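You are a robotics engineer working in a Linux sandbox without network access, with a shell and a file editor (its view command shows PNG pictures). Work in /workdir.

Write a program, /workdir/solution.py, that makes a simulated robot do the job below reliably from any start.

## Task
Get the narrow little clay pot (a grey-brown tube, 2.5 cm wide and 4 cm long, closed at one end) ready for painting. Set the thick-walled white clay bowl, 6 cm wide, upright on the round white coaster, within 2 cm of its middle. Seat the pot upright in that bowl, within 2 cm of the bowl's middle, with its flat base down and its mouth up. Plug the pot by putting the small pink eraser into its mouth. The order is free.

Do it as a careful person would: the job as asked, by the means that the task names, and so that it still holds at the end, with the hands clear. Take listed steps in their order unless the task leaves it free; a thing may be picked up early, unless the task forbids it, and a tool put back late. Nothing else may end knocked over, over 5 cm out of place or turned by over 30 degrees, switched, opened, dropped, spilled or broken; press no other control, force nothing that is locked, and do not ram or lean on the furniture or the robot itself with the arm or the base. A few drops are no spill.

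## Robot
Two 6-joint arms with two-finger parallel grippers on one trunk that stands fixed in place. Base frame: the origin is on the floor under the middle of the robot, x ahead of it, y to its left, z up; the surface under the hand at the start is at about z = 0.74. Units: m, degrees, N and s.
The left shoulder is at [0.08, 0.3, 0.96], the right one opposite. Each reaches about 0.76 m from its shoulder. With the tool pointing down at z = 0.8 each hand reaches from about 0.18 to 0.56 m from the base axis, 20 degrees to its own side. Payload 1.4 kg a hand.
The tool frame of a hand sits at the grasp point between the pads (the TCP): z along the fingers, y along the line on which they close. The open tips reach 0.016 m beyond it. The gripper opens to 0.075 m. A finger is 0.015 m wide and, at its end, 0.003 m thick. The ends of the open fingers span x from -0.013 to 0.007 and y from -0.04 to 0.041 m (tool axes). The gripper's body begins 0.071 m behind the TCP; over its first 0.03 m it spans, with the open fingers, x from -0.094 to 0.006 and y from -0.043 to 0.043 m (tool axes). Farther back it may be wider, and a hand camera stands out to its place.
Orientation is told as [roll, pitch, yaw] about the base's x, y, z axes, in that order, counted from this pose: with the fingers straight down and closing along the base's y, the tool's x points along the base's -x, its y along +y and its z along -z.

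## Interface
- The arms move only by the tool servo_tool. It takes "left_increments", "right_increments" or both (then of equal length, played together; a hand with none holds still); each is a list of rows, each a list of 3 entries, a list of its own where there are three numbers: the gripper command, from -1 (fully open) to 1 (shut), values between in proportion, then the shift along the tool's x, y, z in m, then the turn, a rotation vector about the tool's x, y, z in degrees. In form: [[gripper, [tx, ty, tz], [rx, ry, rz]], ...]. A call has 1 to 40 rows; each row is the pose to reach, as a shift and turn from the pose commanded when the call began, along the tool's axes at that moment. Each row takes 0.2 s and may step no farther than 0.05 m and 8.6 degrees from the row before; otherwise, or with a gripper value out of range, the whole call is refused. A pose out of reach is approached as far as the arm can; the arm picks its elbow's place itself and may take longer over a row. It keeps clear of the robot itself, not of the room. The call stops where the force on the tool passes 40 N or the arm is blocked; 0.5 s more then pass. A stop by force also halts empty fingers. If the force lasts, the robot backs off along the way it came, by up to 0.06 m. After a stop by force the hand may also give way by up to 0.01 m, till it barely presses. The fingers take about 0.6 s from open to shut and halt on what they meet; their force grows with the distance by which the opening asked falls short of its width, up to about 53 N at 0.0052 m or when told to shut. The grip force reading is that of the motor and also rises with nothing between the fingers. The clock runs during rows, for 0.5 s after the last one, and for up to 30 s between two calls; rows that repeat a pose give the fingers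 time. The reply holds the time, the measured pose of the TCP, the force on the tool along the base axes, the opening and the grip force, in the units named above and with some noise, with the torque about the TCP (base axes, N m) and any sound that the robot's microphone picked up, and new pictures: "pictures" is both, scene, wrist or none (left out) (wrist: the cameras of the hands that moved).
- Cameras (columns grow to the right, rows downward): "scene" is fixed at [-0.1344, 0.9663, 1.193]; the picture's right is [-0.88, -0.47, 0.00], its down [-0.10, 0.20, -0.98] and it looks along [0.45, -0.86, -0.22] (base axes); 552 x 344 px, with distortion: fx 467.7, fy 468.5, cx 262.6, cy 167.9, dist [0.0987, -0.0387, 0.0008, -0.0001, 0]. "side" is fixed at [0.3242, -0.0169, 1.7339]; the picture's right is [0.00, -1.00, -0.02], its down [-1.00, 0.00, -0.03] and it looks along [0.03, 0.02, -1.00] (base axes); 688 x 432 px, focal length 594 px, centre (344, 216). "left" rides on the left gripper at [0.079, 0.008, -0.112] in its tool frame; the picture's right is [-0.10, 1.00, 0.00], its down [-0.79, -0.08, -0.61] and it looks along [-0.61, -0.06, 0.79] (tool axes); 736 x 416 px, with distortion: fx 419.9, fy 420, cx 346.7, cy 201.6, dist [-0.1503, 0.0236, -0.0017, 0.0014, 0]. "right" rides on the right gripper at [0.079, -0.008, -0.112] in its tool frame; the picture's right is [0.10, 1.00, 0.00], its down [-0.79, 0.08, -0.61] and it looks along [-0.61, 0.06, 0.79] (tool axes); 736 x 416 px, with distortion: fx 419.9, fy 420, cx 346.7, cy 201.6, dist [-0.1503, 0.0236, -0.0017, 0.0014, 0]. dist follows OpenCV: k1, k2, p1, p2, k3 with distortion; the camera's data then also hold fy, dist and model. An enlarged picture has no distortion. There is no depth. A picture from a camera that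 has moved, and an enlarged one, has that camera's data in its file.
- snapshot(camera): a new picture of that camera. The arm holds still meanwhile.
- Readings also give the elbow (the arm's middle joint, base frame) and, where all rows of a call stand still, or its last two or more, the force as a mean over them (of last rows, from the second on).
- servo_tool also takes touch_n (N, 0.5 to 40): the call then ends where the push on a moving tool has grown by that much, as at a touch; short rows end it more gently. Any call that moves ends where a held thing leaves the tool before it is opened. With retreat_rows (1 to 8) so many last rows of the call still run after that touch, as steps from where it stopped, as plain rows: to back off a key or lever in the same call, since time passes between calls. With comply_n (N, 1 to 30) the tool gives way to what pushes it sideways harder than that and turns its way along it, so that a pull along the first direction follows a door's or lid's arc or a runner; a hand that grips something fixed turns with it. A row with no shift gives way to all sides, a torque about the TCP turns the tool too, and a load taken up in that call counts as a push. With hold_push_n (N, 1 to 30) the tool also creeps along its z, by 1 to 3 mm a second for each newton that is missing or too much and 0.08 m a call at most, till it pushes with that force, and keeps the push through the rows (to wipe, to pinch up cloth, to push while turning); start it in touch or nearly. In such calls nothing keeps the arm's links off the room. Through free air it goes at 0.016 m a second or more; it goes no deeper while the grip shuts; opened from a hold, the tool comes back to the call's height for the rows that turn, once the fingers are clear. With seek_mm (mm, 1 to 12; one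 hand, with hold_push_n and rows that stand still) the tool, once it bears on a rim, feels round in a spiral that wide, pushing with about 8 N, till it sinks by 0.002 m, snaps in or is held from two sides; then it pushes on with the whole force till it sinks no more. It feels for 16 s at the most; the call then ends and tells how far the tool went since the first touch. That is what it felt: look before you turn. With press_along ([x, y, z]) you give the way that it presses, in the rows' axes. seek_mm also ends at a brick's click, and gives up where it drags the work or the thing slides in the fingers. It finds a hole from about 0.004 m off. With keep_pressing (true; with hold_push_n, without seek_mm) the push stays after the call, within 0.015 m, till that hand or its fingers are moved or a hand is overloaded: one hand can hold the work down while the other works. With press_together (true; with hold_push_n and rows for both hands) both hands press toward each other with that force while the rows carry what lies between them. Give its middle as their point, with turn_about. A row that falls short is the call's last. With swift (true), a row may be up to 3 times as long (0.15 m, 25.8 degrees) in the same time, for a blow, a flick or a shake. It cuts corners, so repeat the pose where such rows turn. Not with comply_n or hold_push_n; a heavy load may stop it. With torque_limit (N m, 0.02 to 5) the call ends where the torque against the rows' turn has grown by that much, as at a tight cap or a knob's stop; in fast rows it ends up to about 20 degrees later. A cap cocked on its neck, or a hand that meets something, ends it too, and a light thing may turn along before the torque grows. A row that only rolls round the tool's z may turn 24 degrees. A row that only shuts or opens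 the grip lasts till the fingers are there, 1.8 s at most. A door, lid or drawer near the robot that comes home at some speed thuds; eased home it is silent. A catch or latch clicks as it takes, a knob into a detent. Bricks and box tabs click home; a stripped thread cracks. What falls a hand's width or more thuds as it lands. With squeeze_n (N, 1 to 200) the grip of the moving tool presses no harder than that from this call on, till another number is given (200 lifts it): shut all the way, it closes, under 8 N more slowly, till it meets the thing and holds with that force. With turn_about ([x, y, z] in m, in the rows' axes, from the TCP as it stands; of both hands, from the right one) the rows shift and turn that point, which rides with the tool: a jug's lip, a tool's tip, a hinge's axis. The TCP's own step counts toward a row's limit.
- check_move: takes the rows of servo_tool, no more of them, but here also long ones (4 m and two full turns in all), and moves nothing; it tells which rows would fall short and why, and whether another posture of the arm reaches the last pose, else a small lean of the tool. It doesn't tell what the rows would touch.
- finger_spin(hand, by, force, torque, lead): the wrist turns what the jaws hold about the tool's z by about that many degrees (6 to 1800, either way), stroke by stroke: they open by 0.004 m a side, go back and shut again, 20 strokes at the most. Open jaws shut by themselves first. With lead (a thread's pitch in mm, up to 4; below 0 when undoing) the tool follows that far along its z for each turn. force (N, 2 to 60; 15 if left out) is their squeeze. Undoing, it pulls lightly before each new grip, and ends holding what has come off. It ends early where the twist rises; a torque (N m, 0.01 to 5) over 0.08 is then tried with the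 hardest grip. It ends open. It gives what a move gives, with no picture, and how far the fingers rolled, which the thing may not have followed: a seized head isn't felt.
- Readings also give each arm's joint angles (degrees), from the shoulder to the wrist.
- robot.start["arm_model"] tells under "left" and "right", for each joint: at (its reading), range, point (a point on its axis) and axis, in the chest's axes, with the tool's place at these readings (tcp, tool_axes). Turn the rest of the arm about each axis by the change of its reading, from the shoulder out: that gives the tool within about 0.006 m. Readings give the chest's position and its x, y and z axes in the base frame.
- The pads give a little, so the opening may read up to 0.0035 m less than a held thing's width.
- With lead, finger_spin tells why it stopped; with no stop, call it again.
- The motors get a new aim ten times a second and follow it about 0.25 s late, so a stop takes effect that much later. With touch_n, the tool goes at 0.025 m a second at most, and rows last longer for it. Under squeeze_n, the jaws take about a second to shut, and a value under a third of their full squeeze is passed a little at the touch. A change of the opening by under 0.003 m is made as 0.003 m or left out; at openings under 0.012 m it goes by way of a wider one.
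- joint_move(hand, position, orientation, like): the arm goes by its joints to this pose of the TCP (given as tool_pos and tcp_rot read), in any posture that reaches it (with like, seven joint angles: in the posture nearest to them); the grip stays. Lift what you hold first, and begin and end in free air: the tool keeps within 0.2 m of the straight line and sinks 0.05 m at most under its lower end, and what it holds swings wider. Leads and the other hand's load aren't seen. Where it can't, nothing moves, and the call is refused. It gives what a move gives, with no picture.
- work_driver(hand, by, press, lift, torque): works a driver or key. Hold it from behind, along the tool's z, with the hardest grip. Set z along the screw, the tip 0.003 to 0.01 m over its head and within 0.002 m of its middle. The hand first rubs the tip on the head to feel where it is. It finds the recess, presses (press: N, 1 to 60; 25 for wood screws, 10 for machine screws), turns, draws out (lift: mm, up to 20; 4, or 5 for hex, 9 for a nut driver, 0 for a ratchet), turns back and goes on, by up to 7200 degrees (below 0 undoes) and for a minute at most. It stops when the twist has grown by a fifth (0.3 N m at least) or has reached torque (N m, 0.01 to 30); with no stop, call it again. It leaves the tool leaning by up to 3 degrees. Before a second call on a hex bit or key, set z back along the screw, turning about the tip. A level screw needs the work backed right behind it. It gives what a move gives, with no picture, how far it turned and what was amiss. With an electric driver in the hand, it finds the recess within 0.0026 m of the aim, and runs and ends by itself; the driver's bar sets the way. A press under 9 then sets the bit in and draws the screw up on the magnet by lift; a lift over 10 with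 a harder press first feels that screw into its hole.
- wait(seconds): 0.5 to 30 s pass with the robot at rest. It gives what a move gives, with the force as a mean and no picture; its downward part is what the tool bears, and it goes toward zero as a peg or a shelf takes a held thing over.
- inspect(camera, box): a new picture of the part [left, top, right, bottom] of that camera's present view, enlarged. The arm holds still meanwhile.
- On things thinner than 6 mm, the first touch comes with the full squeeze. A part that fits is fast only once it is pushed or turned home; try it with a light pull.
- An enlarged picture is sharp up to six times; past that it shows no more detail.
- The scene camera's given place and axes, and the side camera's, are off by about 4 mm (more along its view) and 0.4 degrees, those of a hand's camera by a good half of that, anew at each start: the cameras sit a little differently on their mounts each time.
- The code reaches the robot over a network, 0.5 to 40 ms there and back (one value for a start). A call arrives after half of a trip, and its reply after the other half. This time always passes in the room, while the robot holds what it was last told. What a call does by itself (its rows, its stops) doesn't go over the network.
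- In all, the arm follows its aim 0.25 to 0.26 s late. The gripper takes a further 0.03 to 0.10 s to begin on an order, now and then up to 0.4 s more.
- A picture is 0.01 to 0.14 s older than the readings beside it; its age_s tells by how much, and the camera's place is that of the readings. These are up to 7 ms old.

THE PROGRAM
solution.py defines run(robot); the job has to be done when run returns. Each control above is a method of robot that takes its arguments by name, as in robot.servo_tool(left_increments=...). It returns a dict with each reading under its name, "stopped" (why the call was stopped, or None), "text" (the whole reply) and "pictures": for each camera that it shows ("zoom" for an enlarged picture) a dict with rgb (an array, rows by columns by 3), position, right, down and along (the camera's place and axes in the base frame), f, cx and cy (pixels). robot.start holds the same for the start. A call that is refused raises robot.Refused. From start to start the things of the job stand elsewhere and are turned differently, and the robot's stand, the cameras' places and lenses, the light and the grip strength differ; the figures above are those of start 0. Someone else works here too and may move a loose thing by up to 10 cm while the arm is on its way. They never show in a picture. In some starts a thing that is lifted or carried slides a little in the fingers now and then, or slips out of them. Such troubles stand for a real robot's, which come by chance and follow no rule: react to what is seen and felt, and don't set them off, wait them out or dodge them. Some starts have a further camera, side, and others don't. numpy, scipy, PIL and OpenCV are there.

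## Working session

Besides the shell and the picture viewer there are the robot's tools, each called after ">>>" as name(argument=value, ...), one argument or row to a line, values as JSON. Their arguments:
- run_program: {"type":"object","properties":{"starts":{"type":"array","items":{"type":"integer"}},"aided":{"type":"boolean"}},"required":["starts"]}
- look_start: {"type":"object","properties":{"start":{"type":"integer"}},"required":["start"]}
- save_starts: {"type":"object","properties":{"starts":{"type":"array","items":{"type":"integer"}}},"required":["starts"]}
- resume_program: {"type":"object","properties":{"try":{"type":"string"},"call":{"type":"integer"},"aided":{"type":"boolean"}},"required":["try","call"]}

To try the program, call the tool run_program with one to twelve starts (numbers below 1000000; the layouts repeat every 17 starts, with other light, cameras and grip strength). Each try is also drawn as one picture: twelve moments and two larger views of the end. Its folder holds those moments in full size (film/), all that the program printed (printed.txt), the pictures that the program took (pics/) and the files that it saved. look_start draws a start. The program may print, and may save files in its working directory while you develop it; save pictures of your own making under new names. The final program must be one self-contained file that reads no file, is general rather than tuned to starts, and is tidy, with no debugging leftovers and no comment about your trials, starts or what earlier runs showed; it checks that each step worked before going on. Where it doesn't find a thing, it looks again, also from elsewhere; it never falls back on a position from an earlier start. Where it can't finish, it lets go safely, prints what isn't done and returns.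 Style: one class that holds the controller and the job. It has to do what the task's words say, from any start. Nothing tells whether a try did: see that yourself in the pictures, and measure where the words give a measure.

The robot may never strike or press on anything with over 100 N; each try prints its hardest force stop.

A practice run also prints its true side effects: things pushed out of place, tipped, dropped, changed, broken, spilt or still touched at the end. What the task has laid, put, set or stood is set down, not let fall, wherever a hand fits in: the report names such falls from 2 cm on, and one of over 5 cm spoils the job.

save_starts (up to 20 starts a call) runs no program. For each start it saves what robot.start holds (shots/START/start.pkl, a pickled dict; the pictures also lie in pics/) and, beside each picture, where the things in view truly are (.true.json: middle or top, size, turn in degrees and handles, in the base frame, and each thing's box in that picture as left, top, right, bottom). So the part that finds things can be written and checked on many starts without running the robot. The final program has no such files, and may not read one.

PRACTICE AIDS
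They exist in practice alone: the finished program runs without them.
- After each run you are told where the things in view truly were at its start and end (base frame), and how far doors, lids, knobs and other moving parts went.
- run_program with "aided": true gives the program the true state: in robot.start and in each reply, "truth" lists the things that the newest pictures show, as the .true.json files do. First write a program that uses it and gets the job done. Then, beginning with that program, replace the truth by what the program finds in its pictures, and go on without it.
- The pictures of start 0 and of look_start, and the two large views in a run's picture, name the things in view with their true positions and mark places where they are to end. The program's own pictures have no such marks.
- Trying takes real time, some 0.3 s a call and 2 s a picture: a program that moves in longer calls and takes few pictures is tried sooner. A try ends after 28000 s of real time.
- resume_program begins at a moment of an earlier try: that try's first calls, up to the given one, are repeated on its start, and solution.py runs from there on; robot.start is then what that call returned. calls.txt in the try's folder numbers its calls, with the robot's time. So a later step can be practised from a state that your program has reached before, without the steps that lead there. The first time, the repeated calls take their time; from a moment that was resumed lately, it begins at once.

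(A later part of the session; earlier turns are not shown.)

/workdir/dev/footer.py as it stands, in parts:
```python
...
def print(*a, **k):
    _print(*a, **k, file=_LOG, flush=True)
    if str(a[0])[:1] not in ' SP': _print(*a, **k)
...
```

>>> run_program(
  starts=[125,126,127,128,129,130,131,132,133,134,135,136],
  aided=false,
)

```text
start 125: the program ran to its end; ended at 349 s after 241 calls; force stops 0; side effects: none; picture: runs/035_start125/film.png
truly, at the start (base frame, m): clay pinch bowl middle [0.481, 0.217, 0.751], turned -172.0 degrees; round clay coaster middle [0.518, -0.008, 0.744], turned 90.0 degrees; tall clay pot middle [0.507, -0.062, 0.76], turned -114.0 degrees; pink eraser middle [0.61, 0.181, 0.753], turned -156.0 degrees; sanding sponge middle [0.493, 0.323, 0.753]; round sponge middle [0.533, -0.401, 0.754]; front end flap middle [0.618, -0.291, 0.892], turned to 22.0 degrees (shut -90.0, open 22.0); terracotta clay pack middle [0.51, -0.15, 0.755], turned -90.0 degrees; paper towel middle [0.556, 0.196, 0.74], its own corners [[0.483, 0.275, 0.74], [0.491, 0.092, 0.74], [0.646, 0.104, 0.74], [0.61, 0.316, 0.74]], 100% lying open; clay stopper middle [0.511, 0.123, 0.748], turned -90.0 degrees; emery cloth middle [0.591, 0.4, 0.743], its own corners [[0.541, 0.426, 0.755], [0.497, 0.354, 0.744], [0.708, 0.387, 0.745], [0.674, 0.434, 0.74]], 100% lying open; yellow slip cup middle [0.585, -0.171, 0.756], turned -90.0 degrees; paper towel middle [0.562, 0.136, 0.741], its own corners [[0.478, 0.27, 0.741], [0.502, -0.038, 0.74], [0.681, 0.043, 0.74], [0.642, 0.281, 0.741]], 100% lying open; small clay dish middle [0.56, 0.097, 0.747], turned -90.0 degrees; clay pack middle [0.678, -0.284, 0.774], turned -85.0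 degrees; steel modelling tool middle [0.656, 0.181, 0.743], turned 91.0 degrees
truly, at the end (base frame, m): clay pinch bowl middle [0.519, -0.009, 0.757], turned 128.0 degrees; round clay coaster middle [0.519, -0.008, 0.744], turned 90.0 degrees; tall clay pot middle [0.519, -0.009, 0.778], turned -77.0 degrees; pink eraser middle [0.519, -0.009, 0.791], turned -165.0 degrees; sanding sponge middle [0.493, 0.323, 0.753]; front end flap middle [0.618, -0.291, 0.892], turned to 22.0 degrees (shut -90.0, open 22.0); round sponge middle [0.533, -0.401, 0.754]; terracotta clay pack middle [0.51, -0.15, 0.755], turned -90.0 degrees; emery cloth middle [0.591, 0.4, 0.743], its own corners [[0.541, 0.426, 0.755], [0.497, 0.354, 0.744], [0.708, 0.387, 0.745], [0.674, 0.434, 0.74]], 100% lying open; paper towel middle [0.556, 0.196, 0.74], its own corners [[0.483, 0.275, 0.74], [0.491, 0.092, 0.74], [0.646, 0.104, 0.74], [0.61, 0.316, 0.74]], 100% lying open; clay stopper middle [0.511, 0.123, 0.748], turned -90.0 degrees; yellow slip cup middle [0.585, -0.171, 0.756], turned -90.0 degrees; paper towel middle [0.562, 0.136, 0.741], its own corners [[0.479, 0.27, 0.74], [0.502, -0.038, 0.74], [0.681, 0.043, 0.74], [0.642, 0.281, 0.741]], 100% lying open; small clay dish middle [0.56, 0.097, 0.747], turned -90.0 degrees; clay pack middle [0.678, -0.284, 0.774], turned -85.0 degrees; pink sponge middle [0.65, 0.485, 0.756]
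truly, parts that move: front end flap turns from -90 (shut) to 22 (open) degrees: 22 at the start, 22 to 22 on the way, 22 at the end; far side flap turns from -90 (shut) to 26 (open) degrees: 26 at the start, 26 to 26 on the way, 26 at the end; near side flap turns from -90 (shut) to 78 (open) degrees: 78 at the start, 78 to 78 on the way, 78 at the end
Done.

start 126: the program ran to its end; ended at 287 s after 210 calls; force stops 0; side effects: none; picture: runs/035_start126/film.png
truly, at the start (base frame, m): clay pinch bowl middle [0.384, 0.057, 0.751], turned 144.0 degrees; round clay coaster middle [0.429, -0.161, 0.744], turned -84.0 degrees; tall clay pot middle [0.408, -0.207, 0.76], turned -90.0 degrees; pink eraser middle [0.506, 0.044, 0.753], turned -70.0 degrees; terracotta clay pack middle [0.41, -0.3, 0.755], turned -90.0 degrees; yellow slip cup middle [0.485, -0.321, 0.756], turned -90.0 degrees; emery cloth middle [0.491, 0.25, 0.743], its own corners [[0.441, 0.276, 0.755], [0.397, 0.204, 0.744], [0.608, 0.237, 0.745], [0.574, 0.284, 0.74]], 100% lying open; front end flap middle [0.518, -0.441, 0.892], turned to 22.0 degrees (shut -90.0, open 22.0); sanding sponge middle [0.393, 0.173, 0.753]; pink sponge middle [0.55, 0.335, 0.756]; near side flap middle [0.639, -0.326, 0.871], turned to 78.0 degrees (shut -90.0, open 78.0); steel pottery rib middle [0.525, -0.139, 0.741], turned -90.0 degrees; care card middle [0.565, 0.44, 0.74], its own corners [[0.499, 0.407, 0.74], [0.626, 0.398, 0.74], [0.631, 0.473, 0.74], [0.504, 0.482, 0.74]], 100% lying open; lump of soft clay middle [0.37, 0.535, 0.766]; clay coil middle [0.508, -0.109, 0.745], turned -132.0 degrees; clay roller middle [0.455, 0.53, 0.765], turned -90.0 degrees
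truly, at the end (base frame, m): clay pinch bowl middle [0.434, -0.159, 0.757], turned 141.0 degrees; round clay coaster middle [0.434, -0.159, 0.744], turned -87.0 degrees; tall clay pot middle [0.436, -0.158, 0.778], turned 6.0 degrees; pink eraser middle [0.436, -0.158, 0.79], turned 25.0 degrees; front end flap middle [0.518, -0.441, 0.892], turned to 22.0 degrees (shut -90.0, open 22.0); terracotta clay pack middle [0.41, -0.3, 0.755], turned -90.0 degrees; yellow slip cup middle [0.485, -0.321, 0.756], turned -90.0 degrees; sanding sponge middle [0.393, 0.173, 0.753]; lump of soft clay middle [0.37, 0.535, 0.766]; emery cloth middle [0.491, 0.25, 0.743], its own corners [[0.441, 0.276, 0.755], [0.397, 0.204, 0.744], [0.608, 0.237, 0.745], [0.574, 0.284, 0.74]], 100% lying open; canvas board middle [0.395, 0.53, 0.746], turned -90.0 degrees; clay roller middle [0.455, 0.53, 0.765], turned -90.0 degrees; pink sponge middle [0.55, 0.335, 0.756]; round sponge middle [0.433, -0.551, 0.754]; near side flap middle [0.639, -0.326, 0.871], turned to 78.0 degrees (shut -90.0, open 78.0); care card middle [0.565, 0.44, 0.74], its own corners [[0.499, 0.407, 0.74], [0.626, 0.398, 0.74], [0.631, 0.473, 0.74], [0.504, 0.482, 0.74]], 100% lying open
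truly, parts that move: front end flap turns from -90 (shut) to 22 (open) degrees: 22 at the start, 22 to 22 on the way, 22 at the end; near side flap turns from -90 (shut) to 78 (open) degrees: 78 at the start, 78 to 78 on the way, 78 at the end; far side flap turns from -90 (shut) to 26 (open) degrees: 26 at the start, 26 to 26 on the way, 26 at the end
Done.

start 127: the program ran to its end; ended at 405 s after 303 calls; force stops 0; side effects: none; picture: runs/035_start127/film.png
truly, at the start (base frame, m): clay pinch bowl middle [0.456, 0.195, 0.751], turned -74.0 degrees; round clay coaster middle [0.462, 0.008, 0.744], turned 79.0 degrees; tall clay pot middle [0.469, -0.05, 0.752], turned -5.0 degrees; pink eraser middle [0.53, 0.215, 0.753], turned 122.0 degrees; sanding sponge middle [0.443, 0.323, 0.753]; front end flap middle [0.568, -0.291, 0.892], turned to 22.0 degrees (shut -90.0, open 22.0); round sponge middle [0.483, -0.401, 0.754]; terracotta clay pack middle [0.46, -0.15, 0.755], turned -90.0 degrees; paper towel middle [0.506, 0.196, 0.74], its own corners [[0.433, 0.275, 0.74], [0.441, 0.092, 0.74], [0.596, 0.104, 0.74], [0.56, 0.316, 0.74]], 100% lying open; emery cloth middle [0.541, 0.4, 0.743], its own corners [[0.491, 0.426, 0.755], [0.447, 0.354, 0.744], [0.658, 0.387, 0.745], [0.624, 0.434, 0.74]], 100% lying open; yellow slip cup middle [0.535, -0.171, 0.756], turned -90.0 degrees; clay stopper middle [0.461, 0.123, 0.748], turned -90.0 degrees; clay pack middle [0.628, -0.284, 0.774], turned -85.0 degrees; paper towel middle [0.512, 0.136, 0.741], its own corners [[0.428, 0.27, 0.74], [0.452, -0.038, 0.74], [0.631, 0.043, 0.74], [0.592, 0.281, 0.741]], 100% lying open; small clay dish middle [0.51, 0.097, 0.747],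 turned -90.0 degrees; steel modelling tool middle [0.606, 0.181, 0.743], turned 91.0 degrees
truly, at the end (base frame, m): clay pinch bowl middle [0.461, 0.009, 0.757], turned -138.0 degrees; round clay coaster middle [0.461, 0.01, 0.744], turned 79.0 degrees; tall clay pot middle [0.461, 0.01, 0.778], turned 117.0 degrees; pink eraser middle [0.46, 0.01, 0.789], turned 65.0 degrees; front end flap middle [0.568, -0.291, 0.892], turned to 22.0 degrees (shut -90.0, open 22.0); sanding sponge middle [0.443, 0.323, 0.753]; round sponge middle [0.483, -0.401, 0.754]; terracotta clay pack middle [0.46, -0.15, 0.755], turned -90.0 degrees; emery cloth middle [0.541, 0.4, 0.743], its own corners [[0.491, 0.426, 0.755], [0.447, 0.354, 0.744], [0.658, 0.387, 0.745], [0.624, 0.434, 0.74]], 100% lying open; paper towel middle [0.506, 0.196, 0.74], its own corners [[0.433, 0.275, 0.74], [0.441, 0.092, 0.74], [0.596, 0.104, 0.74], [0.56, 0.316, 0.74]], 100% lying open; yellow slip cup middle [0.535, -0.171, 0.756], turned -90.0 degrees; clay stopper middle [0.461, 0.123, 0.748], turned -90.0 degrees; clay pack middle [0.628, -0.284, 0.774], turned -85.0 degrees; paper towel middle [0.512, 0.136, 0.741], its own corners [[0.429, 0.27, 0.74], [0.452, -0.038, 0.74], [0.631, 0.043, 0.74], [0.592, 0.281, 0.741]], 100% lying open; pink sponge middle [0.6, 0.485, 0.756]; far side flap middle [0.708, -0.357, 0.894], turned to 26.0 degrees (shut -90.0, open 26.0)
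truly, parts that move: front end flap turns from -90 (shut) to 22 (open) degrees: 22 at the start, 22 to 22 on the way, 22 at the end; far side flap turns from -90 (shut) to 26 (open) degrees: 26 at the start, 26 to 26 on the way, 26 at the end; near side flap turns from -90 (shut) to 78 (open) degrees: 78 at the start, 78 to 78 on the way, 78 at the end
Done.

start 128: the program ran to its end; ended at 413 s after 324 calls; force stops 0; side effects: none; picture: runs/035_start128/film.png
truly, at the start (base frame, m): clay pinch bowl middle [0.628, 0.062, 0.751], turned 96.0 degrees; round clay coaster middle [0.554, -0.102, 0.744], turned -14.0 degrees; tall clay pot middle [0.561, -0.172, 0.76], turned -71.0 degrees; pink eraser middle [0.59, 0.122, 0.753], turned 179.0 degrees; sanding sponge middle [0.543, 0.223, 0.753]; terracotta clay pack middle [0.56, -0.25, 0.755], turned -90.0 degrees; yellow slip cup middle [0.635, -0.271, 0.756], turned -90.0 degrees; emery cloth middle [0.641, 0.3, 0.743], its own corners [[0.591, 0.326, 0.755], [0.547, 0.254, 0.744], [0.758, 0.287, 0.745], [0.724, 0.334, 0.74]], 100% lying open; front end flap middle [0.668, -0.391, 0.892], turned to 22.0 degrees (shut -90.0, open 22.0); round sponge middle [0.583, -0.501, 0.754]; paper towel middle [0.606, 0.096, 0.74], its own corners [[0.533, 0.175, 0.74], [0.541, -0.008, 0.74], [0.696, 0.004, 0.74], [0.66, 0.216, 0.74]], 100% lying open; lump of soft clay middle [0.52, 0.585, 0.766]; pink sponge middle [0.7, 0.385, 0.756]; canvas board middle [0.545, 0.58, 0.746], turned -90.0 degrees; clay stopper middle [0.561, 0.023, 0.748], turned -90.0 degrees; clay pack middle [0.728, -0.384, 0.774], turned -85.0 degrees
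truly, at the end (base frame, m): clay pinch bowl middle [0.555, -0.1, 0.757], turned 85.0 degrees; round clay coaster middle [0.555, -0.1, 0.744], turned -15.0 degrees; tall clay pot middle [0.555, -0.1, 0.778], turned 39.0 degrees; pink eraser middle [0.556, -0.1, 0.788], turned 166.0 degrees; terracotta clay pack middle [0.56, -0.25, 0.755], turned -90.0 degrees; sanding sponge middle [0.543, 0.223, 0.753]; front end flap middle [0.668, -0.391, 0.892], turned to 22.0 degrees (shut -90.0, open 22.0); round sponge middle [0.583, -0.501, 0.754]; lump of soft clay middle [0.52, 0.585, 0.766]; yellow slip cup middle [0.635, -0.271, 0.756], turned -90.0 degrees; emery cloth middle [0.641, 0.3, 0.743], its own corners [[0.591, 0.326, 0.755], [0.547, 0.254, 0.744], [0.758, 0.287, 0.745], [0.724, 0.334, 0.74]], 100% lying open; canvas board middle [0.545, 0.58, 0.746], turned -90.0 degrees; clay roller middle [0.605, 0.58, 0.765], turned -90.0 degrees; pink sponge middle [0.7, 0.385, 0.756]; paper towel middle [0.607, 0.097, 0.74], its own corners [[0.535, 0.176, 0.74], [0.541, -0.006, 0.74], [0.696, 0.004, 0.74], [0.662, 0.216, 0.74]], 100% lying open; clay pack middle [0.728, -0.384, 0.774], turned -85.0 degrees
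truly, parts that move: front end flap turns from -90 (shut) to 22 (open) degrees: 22 at the start, 22 to 22 on the way, 22 at the end; near side flap turns from -90 (shut) to 78 (open) degrees: 78 at the start, 78 to 78 on the way, 78 at the end
Done.

start 129: the program ran to its end; ended at 281 s after 217 calls; force stops 0; side effects: none; picture: runs/035_start129/film.png
truly, at the start (base frame, m): clay pinch bowl middle [0.425, 0.221, 0.751], turned 114.0 degrees; round clay coaster middle [0.401, -0.001, 0.744], turned 90.0 degrees; tall clay pot middle [0.411, -0.069, 0.76], turned -75.0 degrees; pink eraser middle [0.491, 0.224, 0.753], turned -25.0 degrees; front end flap middle [0.518, -0.291, 0.892], turned to 22.0 degrees (shut -90.0, open 22.0); sanding sponge middle [0.393, 0.323, 0.753]; round sponge middle [0.433, -0.401, 0.754]; paper towel middle [0.456, 0.196, 0.74], its own corners [[0.383, 0.275, 0.74], [0.391, 0.092, 0.74], [0.546, 0.104, 0.74], [0.51, 0.316, 0.74]], 100% lying open; emery cloth middle [0.491, 0.4, 0.743], its own corners [[0.441, 0.426, 0.755], [0.397, 0.354, 0.744], [0.608, 0.387, 0.745], [0.574, 0.434, 0.74]], 100% lying open; terracotta clay pack middle [0.41, -0.15, 0.755], turned -90.0 degrees; yellow slip cup middle [0.485, -0.171, 0.756], turned -90.0 degrees; clay pack middle [0.578, -0.284, 0.774], turned -85.0 degrees; clay stopper middle [0.411, 0.123, 0.748], turned -90.0 degrees; paper towel middle [0.462, 0.136, 0.741], its own corners [[0.378, 0.27, 0.741], [0.402, -0.038, 0.74], [0.581, 0.043, 0.74], [0.542, 0.281, 0.741]], 100% lying open; steel modelling tool middle [0.556, 0.181, 0.743], turned 91.0 degrees; small clay dish middle [0.46, 0.097, 0.747], turned -90.0 degrees
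truly, at the end (base frame, m): clay pinch bowl middle [0.402, -0.002, 0.757], turned 134.0 degrees; round clay coaster middle [0.401, -0.002, 0.744], turned 90.0 degrees; tall clay pot middle [0.403, -0.002, 0.778], turned -25.0 degrees; pink eraser middle [0.403, -0.001, 0.789], turned -95.0 degrees; front end flap middle [0.518, -0.291, 0.892], turned to 22.0 degrees (shut -90.0, open 22.0); sanding sponge middle [0.393, 0.323, 0.753]; round sponge middle [0.433, -0.401, 0.754]; emery cloth middle [0.491, 0.4, 0.743], its own corners [[0.441, 0.426, 0.755], [0.397, 0.354, 0.744], [0.608, 0.387, 0.745], [0.574, 0.434, 0.74]], 100% lying open; terracotta clay pack middle [0.41, -0.15, 0.755], turned -90.0 degrees; paper towel middle [0.456, 0.196, 0.74], its own corners [[0.383, 0.275, 0.74], [0.391, 0.092, 0.74], [0.546, 0.104, 0.74], [0.51, 0.316, 0.74]], 100% lying open; yellow slip cup middle [0.485, -0.171, 0.756], turned -90.0 degrees; clay pack middle [0.578, -0.284, 0.774], turned -85.0 degrees; clay stopper middle [0.411, 0.123, 0.748], turned -90.0 degrees; far side flap middle [0.658, -0.357, 0.894], turned to 26.0 degrees (shut -90.0, open 26.0); pink sponge middle [0.55, 0.485, 0.756]; paper towel middle [0.462, 0.136, 0.741], its own corners [[0.379, 0.27, 0.74], [0.402, -0.038, 0.74], [0.581, 0.043, 0.74], [0.542, 0.281, 0.741]], 100% lying open
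truly, parts that move: front end flap turns from -90 (shut) to 22 (open) degrees: 22 at the start, 22 to 22 on the way, 22 at the end; far side flap turns from -90 (shut) to 26 (open) degrees: 26 at the start, 26 to 26 on the way, 26 at the end; near side flap turns from -90 (shut) to 78 (open) degrees: 78 at the start, 78 to 78 on the way, 78 at the end
Done.

start 130: the program ran to its end; ended at 341 s after 261 calls; force stops 0; side effects: none; picture: runs/035_start130/film.png
truly, at the start (base frame, m): clay pinch bowl middle [0.664, 0.271, 0.751], turned -166.0 degrees; round clay coaster middle [0.544, -0.007, 0.744], turned 40.0 degrees; tall clay pot middle [0.562, -0.066, 0.76], turned -84.0 degrees; pink eraser middle [0.662, 0.139, 0.753], turned 146.0 degrees; sanding sponge middle [0.543, 0.323, 0.753]; round sponge middle [0.583, -0.401, 0.754]; terracotta clay pack middle [0.56, -0.15, 0.755], turned -90.0 degrees; front end flap middle [0.668, -0.291, 0.892], turned to 22.0 degrees (shut -90.0, open 22.0); paper towel middle [0.606, 0.196, 0.74], its own corners [[0.533, 0.275, 0.74], [0.541, 0.092, 0.74], [0.696, 0.104, 0.74], [0.66, 0.316, 0.74]], 100% lying open; clay stopper middle [0.561, 0.123, 0.748], turned -90.0 degrees; emery cloth middle [0.641, 0.4, 0.743], its own corners [[0.591, 0.426, 0.755], [0.547, 0.354, 0.744], [0.758, 0.387, 0.745], [0.724, 0.434, 0.74]], 100% lying open; yellow slip cup middle [0.635, -0.171, 0.756], turned -90.0 degrees; paper towel middle [0.612, 0.136, 0.741], its own corners [[0.529, 0.27, 0.74], [0.552, -0.038, 0.74], [0.731, 0.043, 0.74], [0.692, 0.281, 0.74]], 100% lying open; small clay dish middle [0.61, 0.097, 0.747], turned -90.0 degrees; clay pack middle [0.728, -0.284, 0.774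], turned -85.0 degrees; steel modelling tool middle [0.706, 0.181, 0.743], turned 91.0 degrees
truly, at the end (base frame, m): clay pinch bowl middle [0.544, -0.006, 0.757], turned 155.0 degrees; round clay coaster middle [0.545, -0.005, 0.744], turned 40.0 degrees; tall clay pot middle [0.544, -0.006, 0.778], turned -64.0 degrees; pink eraser middle [0.544, -0.005, 0.789], turned 99.0 degrees; sanding sponge middle [0.543, 0.323, 0.753]; round sponge middle [0.583, -0.401, 0.754]; front end flap middle [0.668, -0.291, 0.892], turned to 22.0 degrees (shut -90.0, open 22.0); terracotta clay pack middle [0.56, -0.15, 0.755], turned -90.0 degrees; emery cloth middle [0.641, 0.4, 0.743], its own corners [[0.591, 0.426, 0.755], [0.547, 0.354, 0.744], [0.758, 0.387, 0.745], [0.724, 0.434, 0.74]], 100% lying open; clay stopper middle [0.561, 0.123, 0.748], turned -90.0 degrees; paper towel middle [0.606, 0.196, 0.74], its own corners [[0.533, 0.275, 0.74], [0.541, 0.092, 0.74], [0.696, 0.104, 0.74], [0.66, 0.316, 0.74]], 100% lying open; yellow slip cup middle [0.635, -0.171, 0.756], turned -90.0 degrees; paper towel middle [0.612, 0.136, 0.741], its own corners [[0.529, 0.27, 0.74], [0.552, -0.038, 0.74], [0.731, 0.043, 0.74], [0.692, 0.281, 0.741]], 100% lying open
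truly, parts that move: front end flap turns from -90 (shut) to 22 (open) degrees: 22 at the start, 22 to 22 on the way, 22 at the end; near side flap turns from -90 (shut) to 78 (open) degrees: 78 at the start, 78 to 78 on the way, 78 at the end; far side flap turns from -90 (shut) to 26 (open) degrees: 26 at the start, 26 to 26 on the way, 26 at the end
Done.

start 131: the program ran to its end; ended at 501 s after 382 calls; force stops 0; side effects: none; picture: runs/035_start131/film.png
truly, at the start (base frame, m): clay pinch bowl middle [0.448, 0.234, 0.751], turned 69.0 degrees; round clay coaster middle [0.438, 0.06, 0.744], turned 42.0 degrees; tall clay pot middle [0.469, 0.003, 0.752], turned -5.0 degrees; pink eraser middle [0.58, 0.168, 0.753], turned -56.0 degrees; sanding sponge middle [0.443, 0.373, 0.753]; round sponge middle [0.483, -0.351, 0.754]; front end flap middle [0.568, -0.241, 0.892], turned to 22.0 degrees (shut -90.0, open 22.0); paper towel middle [0.506, 0.246, 0.74], its own corners [[0.433, 0.325, 0.74], [0.441, 0.142, 0.74], [0.596, 0.154, 0.74], [0.56, 0.366, 0.74]], 100% lying open; clay stopper middle [0.461, 0.173, 0.748], turned -90.0 degrees; paper towel middle [0.512, 0.186, 0.741], its own corners [[0.428, 0.32, 0.74], [0.452, 0.012, 0.74], [0.631, 0.093, 0.74], [0.592, 0.331, 0.741]], 100% lying open; small clay dish middle [0.51, 0.147, 0.747], turned -90.0 degrees; terracotta clay pack middle [0.46, -0.1, 0.755], turned -90.0 degrees; emery cloth middle [0.541, 0.45, 0.743], its own corners [[0.491, 0.476, 0.755], [0.447, 0.404, 0.744], [0.658, 0.437, 0.745], [0.624, 0.484, 0.74]], 100% lying open; steel modelling tool middle [0.606, 0.231, 0.743], turned 91.0 degrees; yellow slip cup middle [0.535, -0.121, 0.756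], turned -90.0 degrees; toothpick middle [0.565, 0.143, 0.742], turned -168.0 degrees
truly, at the end (base frame, m): clay pinch bowl middle [0.439, 0.06, 0.757], turned 58.0 degrees; round clay coaster middle [0.439, 0.06, 0.744], turned 42.0 degrees; tall clay pot middle [0.439, 0.06, 0.777], turned 161.0 degrees; pink eraser middle [0.44, 0.059, 0.79], turned -89.0 degrees; sanding sponge middle [0.443, 0.373, 0.753]; round sponge middle [0.483, -0.351, 0.754]; front end flap middle [0.568, -0.241, 0.892], turned to 22.0 degrees (shut -90.0, open 22.0); paper towel middle [0.506, 0.246, 0.74], its own corners [[0.433, 0.325, 0.74], [0.441, 0.142, 0.74], [0.596, 0.154, 0.74], [0.56, 0.366, 0.74]], 100% lying open; clay stopper middle [0.461, 0.173, 0.748], turned -90.0 degrees; emery cloth middle [0.541, 0.45, 0.743], its own corners [[0.491, 0.476, 0.755], [0.447, 0.404, 0.744], [0.658, 0.437, 0.745], [0.624, 0.484, 0.74]], 100% lying open; paper towel middle [0.512, 0.186, 0.741], its own corners [[0.429, 0.32, 0.74], [0.452, 0.012, 0.74], [0.631, 0.093, 0.74], [0.592, 0.331, 0.741]], 100% lying open; small clay dish middle [0.51, 0.147, 0.747], turned -90.0 degrees; terracotta clay pack middle [0.46, -0.1, 0.755], turned -90.0 degrees; steel modelling tool middle [0.606, 0.231, 0.743], turned 91.0 degrees; yellow slip cup middle [0.535, -0.121, 0.756], turned -90.0 degrees; toothpick middle [0.565, 0.143, 0.742], turned -168.0 degrees
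truly, parts that move: front end flap turns from -90 (shut) to 22 (open) degrees: 22 at the start, 22 to 22 on the way, 22 at the end; far side flap turns from -90 (shut) to 26 (open) degrees: 26 at the start, 26 to 26 on the way, 26 at the end; near side flap turns from -90 (shut) to 78 (open) degrees: 78 at the start, 78 to 78 on the way, 78 at the end
Trouble: the eraser was not seen in the pot
Done.

start 132: the program ran to its end; ended at 408 s after 312 calls; force stops 0; side effects: none; picture: runs/035_start132/film.png
truly, at the start (base frame, m): clay pinch bowl middle [0.467, 0.112, 0.751], turned -90.0 degrees; round clay coaster middle [0.495, -0.015, 0.744], turned -90.0 degrees; tall clay pot middle [0.458, -0.097, 0.753], turned -170.0 degrees; pink eraser middle [0.535, 0.14, 0.753], turned -91.0 degrees; sanding sponge middle [0.443, 0.273, 0.753]; terracotta clay pack middle [0.46, -0.2, 0.755], turned -90.0 degrees; front end flap middle [0.568, -0.341, 0.892], turned to 22.0 degrees (shut -90.0, open 22.0); emery cloth middle [0.541, 0.35, 0.743], its own corners [[0.491, 0.376, 0.755], [0.447, 0.304, 0.744], [0.658, 0.337, 0.745], [0.624, 0.384, 0.74]], 100% lying open; yellow slip cup middle [0.535, -0.221, 0.756], turned -90.0 degrees; round sponge middle [0.483, -0.451, 0.754]; paper towel middle [0.506, 0.146, 0.74], its own corners [[0.433, 0.225, 0.74], [0.441, 0.042, 0.74], [0.596, 0.054, 0.74], [0.56, 0.266, 0.74]], 100% lying open; clay pack middle [0.628, -0.334, 0.774], turned -85.0 degrees; pink sponge middle [0.6, 0.435, 0.756]; clay stopper middle [0.461, 0.073, 0.748], turned -90.0 degrees; paper towel middle [0.512, 0.086, 0.741], its own corners [[0.429, 0.22, 0.74], [0.452, -0.088, 0.74], [0.631, -0.007, 0.74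], [0.592, 0.231, 0.741]], 100% lying open; near side flap middle [0.689, -0.226, 0.871], turned to 78.0 degrees (shut -90.0, open 78.0)
truly, at the end (base frame, m): clay pinch bowl middle [0.493, -0.018, 0.757], turned -81.0 degrees; round clay coaster middle [0.496, -0.016, 0.744], turned -91.0 degrees; tall clay pot middle [0.492, -0.016, 0.779], turned 81.0 degrees; pink eraser middle [0.492, -0.016, 0.792], turned -134.0 degrees; front end flap middle [0.568, -0.341, 0.892], turned to 22.0 degrees (shut -90.0, open 22.0); sanding sponge middle [0.443, 0.273, 0.753]; round sponge middle [0.483, -0.451, 0.754]; terracotta clay pack middle [0.46, -0.2, 0.755], turned -90.0 degrees; emery cloth middle [0.541, 0.35, 0.743], its own corners [[0.491, 0.376, 0.755], [0.447, 0.304, 0.744], [0.658, 0.337, 0.745], [0.624, 0.384, 0.74]], 100% lying open; yellow slip cup middle [0.535, -0.221, 0.756], turned -90.0 degrees; paper towel middle [0.506, 0.146, 0.74], its own corners [[0.433, 0.225, 0.74], [0.441, 0.042, 0.74], [0.596, 0.054, 0.74], [0.56, 0.266, 0.74]], 100% lying open; clay pack middle [0.628, -0.334, 0.774], turned -85.0 degrees; pink sponge middle [0.6, 0.435, 0.756]; clay stopper middle [0.461, 0.073, 0.748], turned -90.0 degrees; near side flap middle [0.689, -0.226, 0.871], turned to 78.0 degrees (shut -90.0, open 78.0); far side flap middle [0.708, -0.407, 0.894], turned to 26.0 degrees (shut -90.0, open 26.0)
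truly, parts that move: front end flap turns from -90 (shut) to 22 (open) degrees: 22 at the start, 22 to 22 on the way, 22 at the end; near side flap turns from -90 (shut) to 78 (open) degrees: 78 at the start, 78 to 78 on the way, 78 at the end; far side flap turns from -90 (shut) to 26 (open) degrees: 26 at the start, 26 to 26 on the way, 26 at the end
Done.

start 133: the program ran to its end; ended at 332 s after 250 calls; force stops 0; side effects: none; picture: runs/035_start133/film.png
truly, at the start (base frame, m): clay pinch bowl middle [0.647, 0.316, 0.751], turned -62.0 degrees; round clay coaster middle [0.564, 0.051, 0.744], turned -123.0 degrees; tall clay pot middle [0.556, -0.009, 0.76], turned -73.0 degrees; pink eraser middle [0.6, 0.237, 0.753], turned 161.0 degrees; sanding sponge middle [0.543, 0.373, 0.753]; round sponge middle [0.583, -0.351, 0.754]; clay stopper middle [0.561, 0.173, 0.748], turned -90.0 degrees; paper towel middle [0.606, 0.246, 0.74], its own corners [[0.533, 0.325, 0.74], [0.541, 0.142, 0.74], [0.696, 0.154, 0.74], [0.66, 0.366, 0.74]], 100% lying open; front end flap middle [0.668, -0.241, 0.892], turned to 22.0 degrees (shut -90.0, open 22.0); terracotta clay pack middle [0.56, -0.1, 0.755], turned -90.0 degrees; paper towel middle [0.612, 0.186, 0.741], its own corners [[0.529, 0.32, 0.74], [0.552, 0.012, 0.74], [0.731, 0.093, 0.74], [0.692, 0.331, 0.741]], 100% lying open; small clay dish middle [0.61, 0.147, 0.747], turned -90.0 degrees; emery cloth middle [0.641, 0.45, 0.743], its own corners [[0.591, 0.476, 0.755], [0.547, 0.404, 0.744], [0.758, 0.437, 0.745], [0.724, 0.484, 0.74]], 100% lying open; yellow slip cup middle [0.635, -0.121, 0.756], turned -90.0 degrees; toothpick middle [0.665, 0.143, 0.742],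 turned -168.0 degrees; steel modelling tool middle [0.706, 0.231, 0.743], turned 91.0 degrees
truly, at the end (base frame, m): clay pinch bowl middle [0.562, 0.05, 0.757], turned -111.0 degrees; round clay coaster middle [0.564, 0.05, 0.744], turned -123.0 degrees; tall clay pot middle [0.562, 0.051, 0.778], turned -61.0 degrees; pink eraser middle [0.562, 0.051, 0.789], turned 120.0 degrees; sanding sponge middle [0.543, 0.373, 0.753]; round sponge middle [0.583, -0.351, 0.754]; front end flap middle [0.668, -0.241, 0.892], turned to 22.0 degrees (shut -90.0, open 22.0); clay stopper middle [0.561, 0.173, 0.748], turned -90.0 degrees; paper towel middle [0.606, 0.246, 0.74], its own corners [[0.533, 0.325, 0.74], [0.541, 0.142, 0.74], [0.696, 0.154, 0.74], [0.66, 0.366, 0.74]], 100% lying open; terracotta clay pack middle [0.56, -0.1, 0.755], turned -90.0 degrees; emery cloth middle [0.641, 0.45, 0.743], its own corners [[0.591, 0.476, 0.755], [0.547, 0.404, 0.744], [0.758, 0.437, 0.745], [0.724, 0.484, 0.74]], 100% lying open; paper towel middle [0.612, 0.186, 0.741], its own corners [[0.529, 0.32, 0.74], [0.552, 0.012, 0.74], [0.731, 0.093, 0.74], [0.692, 0.331, 0.741]], 100% lying open; small clay dish middle [0.61, 0.147, 0.747], turned -90.0 degrees; yellow slip cup middle [0.635, -0.121, 0.756], turned -90.0 degrees; toothpick middle [0.665, 0.143, 0.742], turned -168.0 degrees; steel modelling tool middle [0.706, 0.231, 0.743], turned 91.0 degrees
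truly, parts that move: front end flap turns from -90 (shut) to 22 (open) degrees: 22 at the start, 22 to 22 on the way, 22 at the end; near side flap turns from -90 (shut) to 78 (open) degrees: 78 at the start, 78 to 78 on the way, 78 at the end; far side flap turns from -90 (shut) to 26 (open) degrees: 26 at the start, 26 to 26 on the way, 26 at the end
Done.

start 134: the program ran to its end; ended at 364 s after 264 calls; force stops 0; side effects: none; picture: runs/035_start134/film.png
truly, at the start (base frame, m): clay pinch bowl middle [0.604, 0.087, 0.751], turned -43.0 degrees; round clay coaster middle [0.505, -0.136, 0.744], turned -147.0 degrees; tall clay pot middle [0.553, -0.193, 0.752], turned -144.0 degrees; pink eraser middle [0.635, -0.006, 0.753], turned 26.0 degrees; terracotta clay pack middle [0.51, -0.3, 0.755], turned -90.0 degrees; sanding sponge middle [0.493, 0.173, 0.753]; yellow slip cup middle [0.585, -0.321, 0.756], turned -90.0 degrees; emery cloth middle [0.591, 0.25, 0.743], its own corners [[0.541, 0.276, 0.755], [0.497, 0.204, 0.744], [0.708, 0.237, 0.745], [0.674, 0.284, 0.74]], 100% lying open; front end flap middle [0.618, -0.441, 0.892], turned to 22.0 degrees (shut -90.0, open 22.0); lump of soft clay middle [0.47, 0.535, 0.766]; canvas board middle [0.495, 0.53, 0.746], turned -90.0 degrees; pink sponge middle [0.65, 0.335, 0.756]; clay roller middle [0.555, 0.53, 0.765], turned -90.0 degrees; round sponge middle [0.533, -0.551, 0.754]; steel pottery rib middle [0.625, -0.139, 0.741], turned -90.0 degrees; clay coil middle [0.608, -0.109, 0.745], turned -132.0 degrees
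truly, at the end (base frame, m): clay pinch bowl middle [0.505, -0.135, 0.757], turned -83.0 degrees; round clay coaster middle [0.506, -0.136, 0.744], turned -147.0 degrees; tall clay pot middle [0.505, -0.134, 0.778], turned -157.0 degrees; pink eraser middle [0.505, -0.134, 0.794], turned 7.0 degrees; terracotta clay pack middle [0.51, -0.3, 0.755], turned -90.0 degrees; front end flap middle [0.618, -0.441, 0.892], turned to 22.0 degrees (shut -90.0, open 22.0); lump of soft clay middle [0.47, 0.535, 0.766]; sanding sponge middle [0.493, 0.173, 0.753]; yellow slip cup middle [0.585, -0.321, 0.756], turned -90.0 degrees; canvas board middle [0.495, 0.53, 0.746], turned -90.0 degrees; emery cloth middle [0.591, 0.25, 0.743], its own corners [[0.541, 0.276, 0.755], [0.497, 0.204, 0.744], [0.708, 0.237, 0.745], [0.674, 0.284, 0.74]], 100% lying open; clay roller middle [0.555, 0.53, 0.765], turned -90.0 degrees; round sponge middle [0.533, -0.551, 0.754]; pink sponge middle [0.65, 0.335, 0.756]; clay pack middle [0.678, -0.434, 0.774], turned -85.0 degrees; near side flap middle [0.739, -0.326, 0.871], turned to 78.0 degrees (shut -90.0, open 78.0)
truly, parts that move: front end flap turns from -90 (shut) to 22 (open) degrees: 22 at the start, 22 to 22 on the way, 22 at the end; near side flap turns from -90 (shut) to 78 (open) degrees: 78 at the start, 78 to 78 on the way, 78 at the end
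Done.

start 135: the program ran to its end; ended at 643 s after 455 calls; force stops 0; side effects: none; picture: runs/035_start135/film.png
truly, at the start (base frame, m): clay pinch bowl middle [0.507, 0.167, 0.751], turned 39.0 degrees; round clay coaster middle [0.535, -0.026, 0.744], turned 88.0 degrees; tall clay pot middle [0.507, -0.097, 0.753], turned -169.0 degrees; pink eraser middle [0.622, 0.086, 0.753], turned -3.0 degrees; sanding sponge middle [0.493, 0.273, 0.753]; terracotta clay pack middle [0.51, -0.2, 0.755], turned -90.0 degrees; front end flap middle [0.618, -0.341, 0.892], turned to 22.0 degrees (shut -90.0, open 22.0); emery cloth middle [0.591, 0.35, 0.743], its own corners [[0.541, 0.376, 0.755], [0.497, 0.304, 0.744], [0.708, 0.337, 0.745], [0.674, 0.384, 0.74]], 100% lying open; round sponge middle [0.533, -0.451, 0.754]; yellow slip cup middle [0.585, -0.221, 0.756], turned -90.0 degrees; paper towel middle [0.556, 0.146, 0.74], its own corners [[0.483, 0.225, 0.74], [0.491, 0.042, 0.74], [0.646, 0.054, 0.74], [0.61, 0.266, 0.74]], 100% lying open; clay stopper middle [0.511, 0.073, 0.748], turned -90.0 degrees; clay pack middle [0.678, -0.334, 0.774], turned -85.0 degrees; paper towel middle [0.562, 0.086, 0.741], its own corners [[0.478, 0.22, 0.741], [0.502, -0.088, 0.74], [0.681, -0.007, 0.74], [0.642, 0.231, 0.741]], 100% lying open; small clay dish middle [0.56, 0.047, 0.747], turned -90.0 degrees; steel modelling tool middle [0.656, 0.131, 0.743], turned 91.0 degrees
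truly, at the end (base frame, m): clay pinch bowl middle [0.53, -0.036, 0.757], turned -55.0 degrees; round clay coaster middle [0.532, -0.03, 0.744], turned 87.0 degrees; tall clay pot middle [0.529, -0.035, 0.778], turned -159.0 degrees; pink eraser middle [0.53, -0.035, 0.791], turned -49.0 degrees; sanding sponge middle [0.493, 0.273, 0.753]; front end flap middle [0.618, -0.341, 0.892], turned to 22.0 degrees (shut -90.0, open 22.0); terracotta clay pack middle [0.51, -0.2, 0.755], turned -90.0 degrees; round sponge middle [0.533, -0.451, 0.754]; emery cloth middle [0.591, 0.35, 0.743], its own corners [[0.541, 0.376, 0.755], [0.497, 0.304, 0.744], [0.708, 0.337, 0.745], [0.674, 0.384, 0.74]], 100% lying open; yellow slip cup middle [0.585, -0.221, 0.756], turned -90.0 degrees; paper towel middle [0.556, 0.146, 0.74], its own corners [[0.483, 0.225, 0.74], [0.491, 0.042, 0.74], [0.646, 0.054, 0.74], [0.61, 0.266, 0.74]], 100% lying open; clay stopper middle [0.511, 0.073, 0.748], turned -90.0 degrees; clay pack middle [0.678, -0.334, 0.774], turned -85.0 degrees; paper towel middle [0.562, 0.086, 0.741], its own corners [[0.478, 0.22, 0.74], [0.502, -0.088, 0.741], [0.681, -0.007, 0.74], [0.642, 0.231, 0.741]], 100% lying open; small clay dish middle [0.56, 0.047, 0.747], turned -90.0 degrees; near side flap middle [0.739, -0.226, 0.871], turned to 78.0 degrees (shut -90.0, open 78.0)
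truly, parts that move: front end flap turns from -90 (shut) to 22 (open) degrees: 22 at the start, 22 to 22 on the way, 22 at the end; near side flap turns from -90 (shut) to 78 (open) degrees: 78 at the start, 78 to 78 on the way, 78 at the end; far side flap turns from -90 (shut) to 26 (open) degrees: 26 at the start, 26 to 26 on the way, 26 at the end
Trouble: the eraser is held too low to go into the pot
Done.

start 136: the program ran to its end; ended at 421 s after 319 calls; force stops 0; side effects: none; picture: runs/035_start136/film.png
truly, at the start (base frame, m): clay pinch bowl middle [0.467, 0.112, 0.751], turned -90.0 degrees; round clay coaster middle [0.495, -0.015, 0.744], turned -90.0 degrees; tall clay pot middle [0.458, -0.097, 0.753], turned -170.0 degrees; pink eraser middle [0.535, 0.14, 0.753], turned -91.0 degrees; sanding sponge middle [0.443, 0.273, 0.753]; terracotta clay pack middle [0.46, -0.2, 0.755], turned -90.0 degrees; front end flap middle [0.568, -0.341, 0.892], turned to 22.0 degrees (shut -90.0, open 22.0); yellow slip cup middle [0.535, -0.221, 0.756], turned -90.0 degrees; emery cloth middle [0.541, 0.35, 0.743], its own corners [[0.491, 0.376, 0.755], [0.447, 0.304, 0.744], [0.658, 0.337, 0.745], [0.624, 0.384, 0.74]], 100% lying open; round sponge middle [0.483, -0.451, 0.754]; paper towel middle [0.506, 0.146, 0.74], its own corners [[0.433, 0.225, 0.74], [0.441, 0.042, 0.74], [0.596, 0.054, 0.74], [0.56, 0.266, 0.74]], 100% lying open; clay stopper middle [0.461, 0.073, 0.748], turned -90.0 degrees; pink sponge middle [0.6, 0.435, 0.756]; paper towel middle [0.512, 0.086, 0.741], its own corners [[0.429, 0.22, 0.74], [0.452, -0.088, 0.74], [0.631, -0.007, 0.74], [0.592, 0.231, 0.741]], 100% lying open; near side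 flap middle [0.689, -0.226, 0.871], turned to 78.0 degrees (shut -90.0, open 78.0); steel modelling tool middle [0.606, 0.131, 0.743], turned 91.0 degrees
truly, at the end (base frame, m): clay pinch bowl middle [0.493, -0.019, 0.757], turned -69.0 degrees; round clay coaster middle [0.495, -0.016, 0.744], turned -90.0 degrees; tall clay pot middle [0.493, -0.018, 0.778], turned 161.0 degrees; pink eraser middle [0.494, -0.018, 0.793], turned -179.0 degrees; front end flap middle [0.568, -0.341, 0.892], turned to 22.0 degrees (shut -90.0, open 22.0); sanding sponge middle [0.443, 0.273, 0.753]; terracotta clay pack middle [0.46, -0.2, 0.755], turned -90.0 degrees; round sponge middle [0.483, -0.451, 0.754]; emery cloth middle [0.541, 0.35, 0.743], its own corners [[0.491, 0.376, 0.755], [0.447, 0.304, 0.744], [0.658, 0.337, 0.745], [0.624, 0.384, 0.74]], 100% lying open; yellow slip cup middle [0.535, -0.221, 0.756], turned -90.0 degrees; paper towel middle [0.506, 0.146, 0.74], its own corners [[0.433, 0.225, 0.74], [0.441, 0.042, 0.74], [0.596, 0.054, 0.74], [0.56, 0.266, 0.74]], 100% lying open; pink sponge middle [0.6, 0.435, 0.756]; clay stopper middle [0.461, 0.073, 0.748], turned -90.0 degrees; canvas board middle [0.445, 0.63, 0.746], turned -90.0 degrees; near side flap middle [0.689, -0.226, 0.871], turned to 78.0 degrees (shut -90.0, open 78.0); far side flap middle [0.708, -0.407, 0.894], turned to 26.0 degrees (shut -90.0, open 26.0)
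truly, parts that move: front end flap turns from -90 (shut) to 22 (open) degrees: 22 at the start, 22 to 22 on the way, 22 at the end; near side flap turns from -90 (shut) to 78 (open) degrees: 78 at the start, 78 to 78 on the way, 78 at the end; far side flap turns from -90 (shut) to 26 (open) degrees: 26 at the start, 26 to 26 on the way, 26 at the end
Done.
```

```bash
cd /workdir && md5sum solution.py && wc -l solution.py && ls runs | tail -15 && ls runs/035_start135 runs/035_start135/film && for s in 131 135; do echo "== $s"; cat runs/035_start$s/printed.txt; done
```

```text
131d9078b16923dd619c3d06a97e38fc  solution.py
1968 solution.py
034_start90
034_start94
034_start96
035_start125
035_start126
035_start127
035_start128
035_start129
035_start130
035_start131
035_start132
035_start133
035_start134
035_start135
035_start136
runs/035_start135:
calls.txt
film
film.png
pics
printed.txt
solution.py

runs/035_start135/film:
00_0s.png
01_25s.png
02_77s.png
03_98s.png
04_125s.png
05_160s.png
06_203s.png
07_287s.png
08_359s.png
09_422s.png
10_522s.png
11_643s.png
== 131
Trouble: the eraser was not seen in the pot
Done.
== 135
Trouble: the eraser is held too low to go into the pot
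Done.
```

View /workdir/runs/035_start135/film.png

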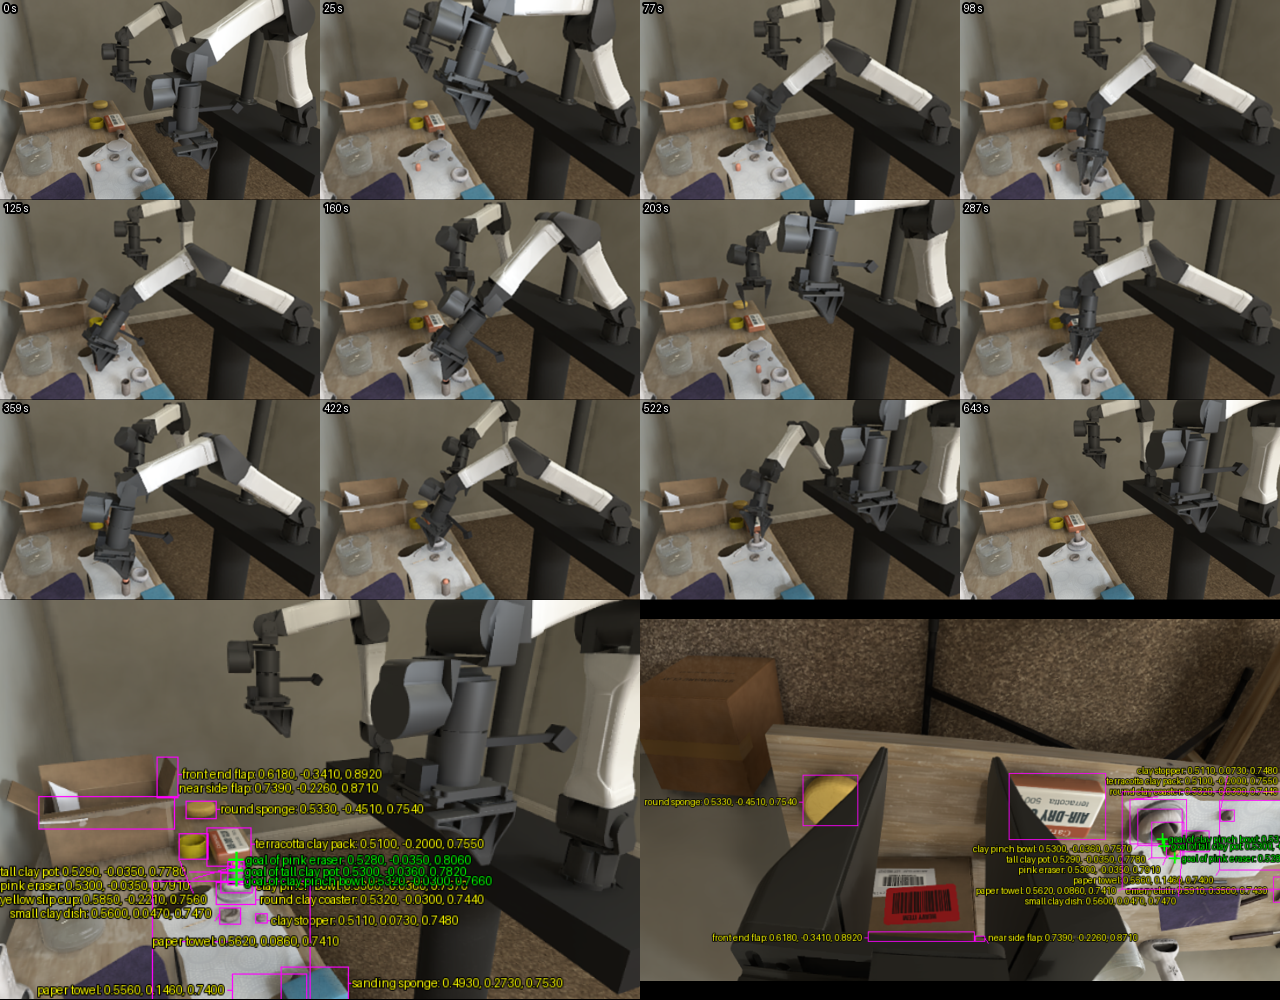

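```bash
cd /workdir && python3 - <<'E'
import glob, os, json
from PIL import Image, ImageDraw
for s in (125,135):
    p=sorted(glob.glob(f'runs/035_start{s}/pics/*.png'))
    print(s,len(p),[os.path.basename(x) for x in p[-6:]])
    print(Image.open(sorted(glob.glob(f'runs/035_start{s}/film/*.png'))[-1]).size)
W,H=490,277
M=Image.new('RGB',(W*3,H*4))
for i,s in enumerate(range(125,137)):
    p=sorted(x for x in glob.glob(f'runs/035_start{s}/pics/*.png') if ('left' in x or 'right' in x))
    im=Image.open(p[-1]).convert('RGB').resize((W,H))
    ImageDraw.Draw(im).text((4,4),f'{s} {os.path.basename(p[-1])}',fill=(255,255,0))
    M.paste(im,((i%3)*W,(i//3)*H))
M.save('/tmp/final_montage.png')
E
```

```text
125 101 ['252_left.png', '253_right.png', '254_zoom.png', '265_left.png', '266_right.png', '267_zoom.png']
(640, 400)
135 174 ['479_right.png', '480_left.png', '481_zoom.png', '492_left.png', '493_right.png', '494_zoom.png']
(640, 400)
```

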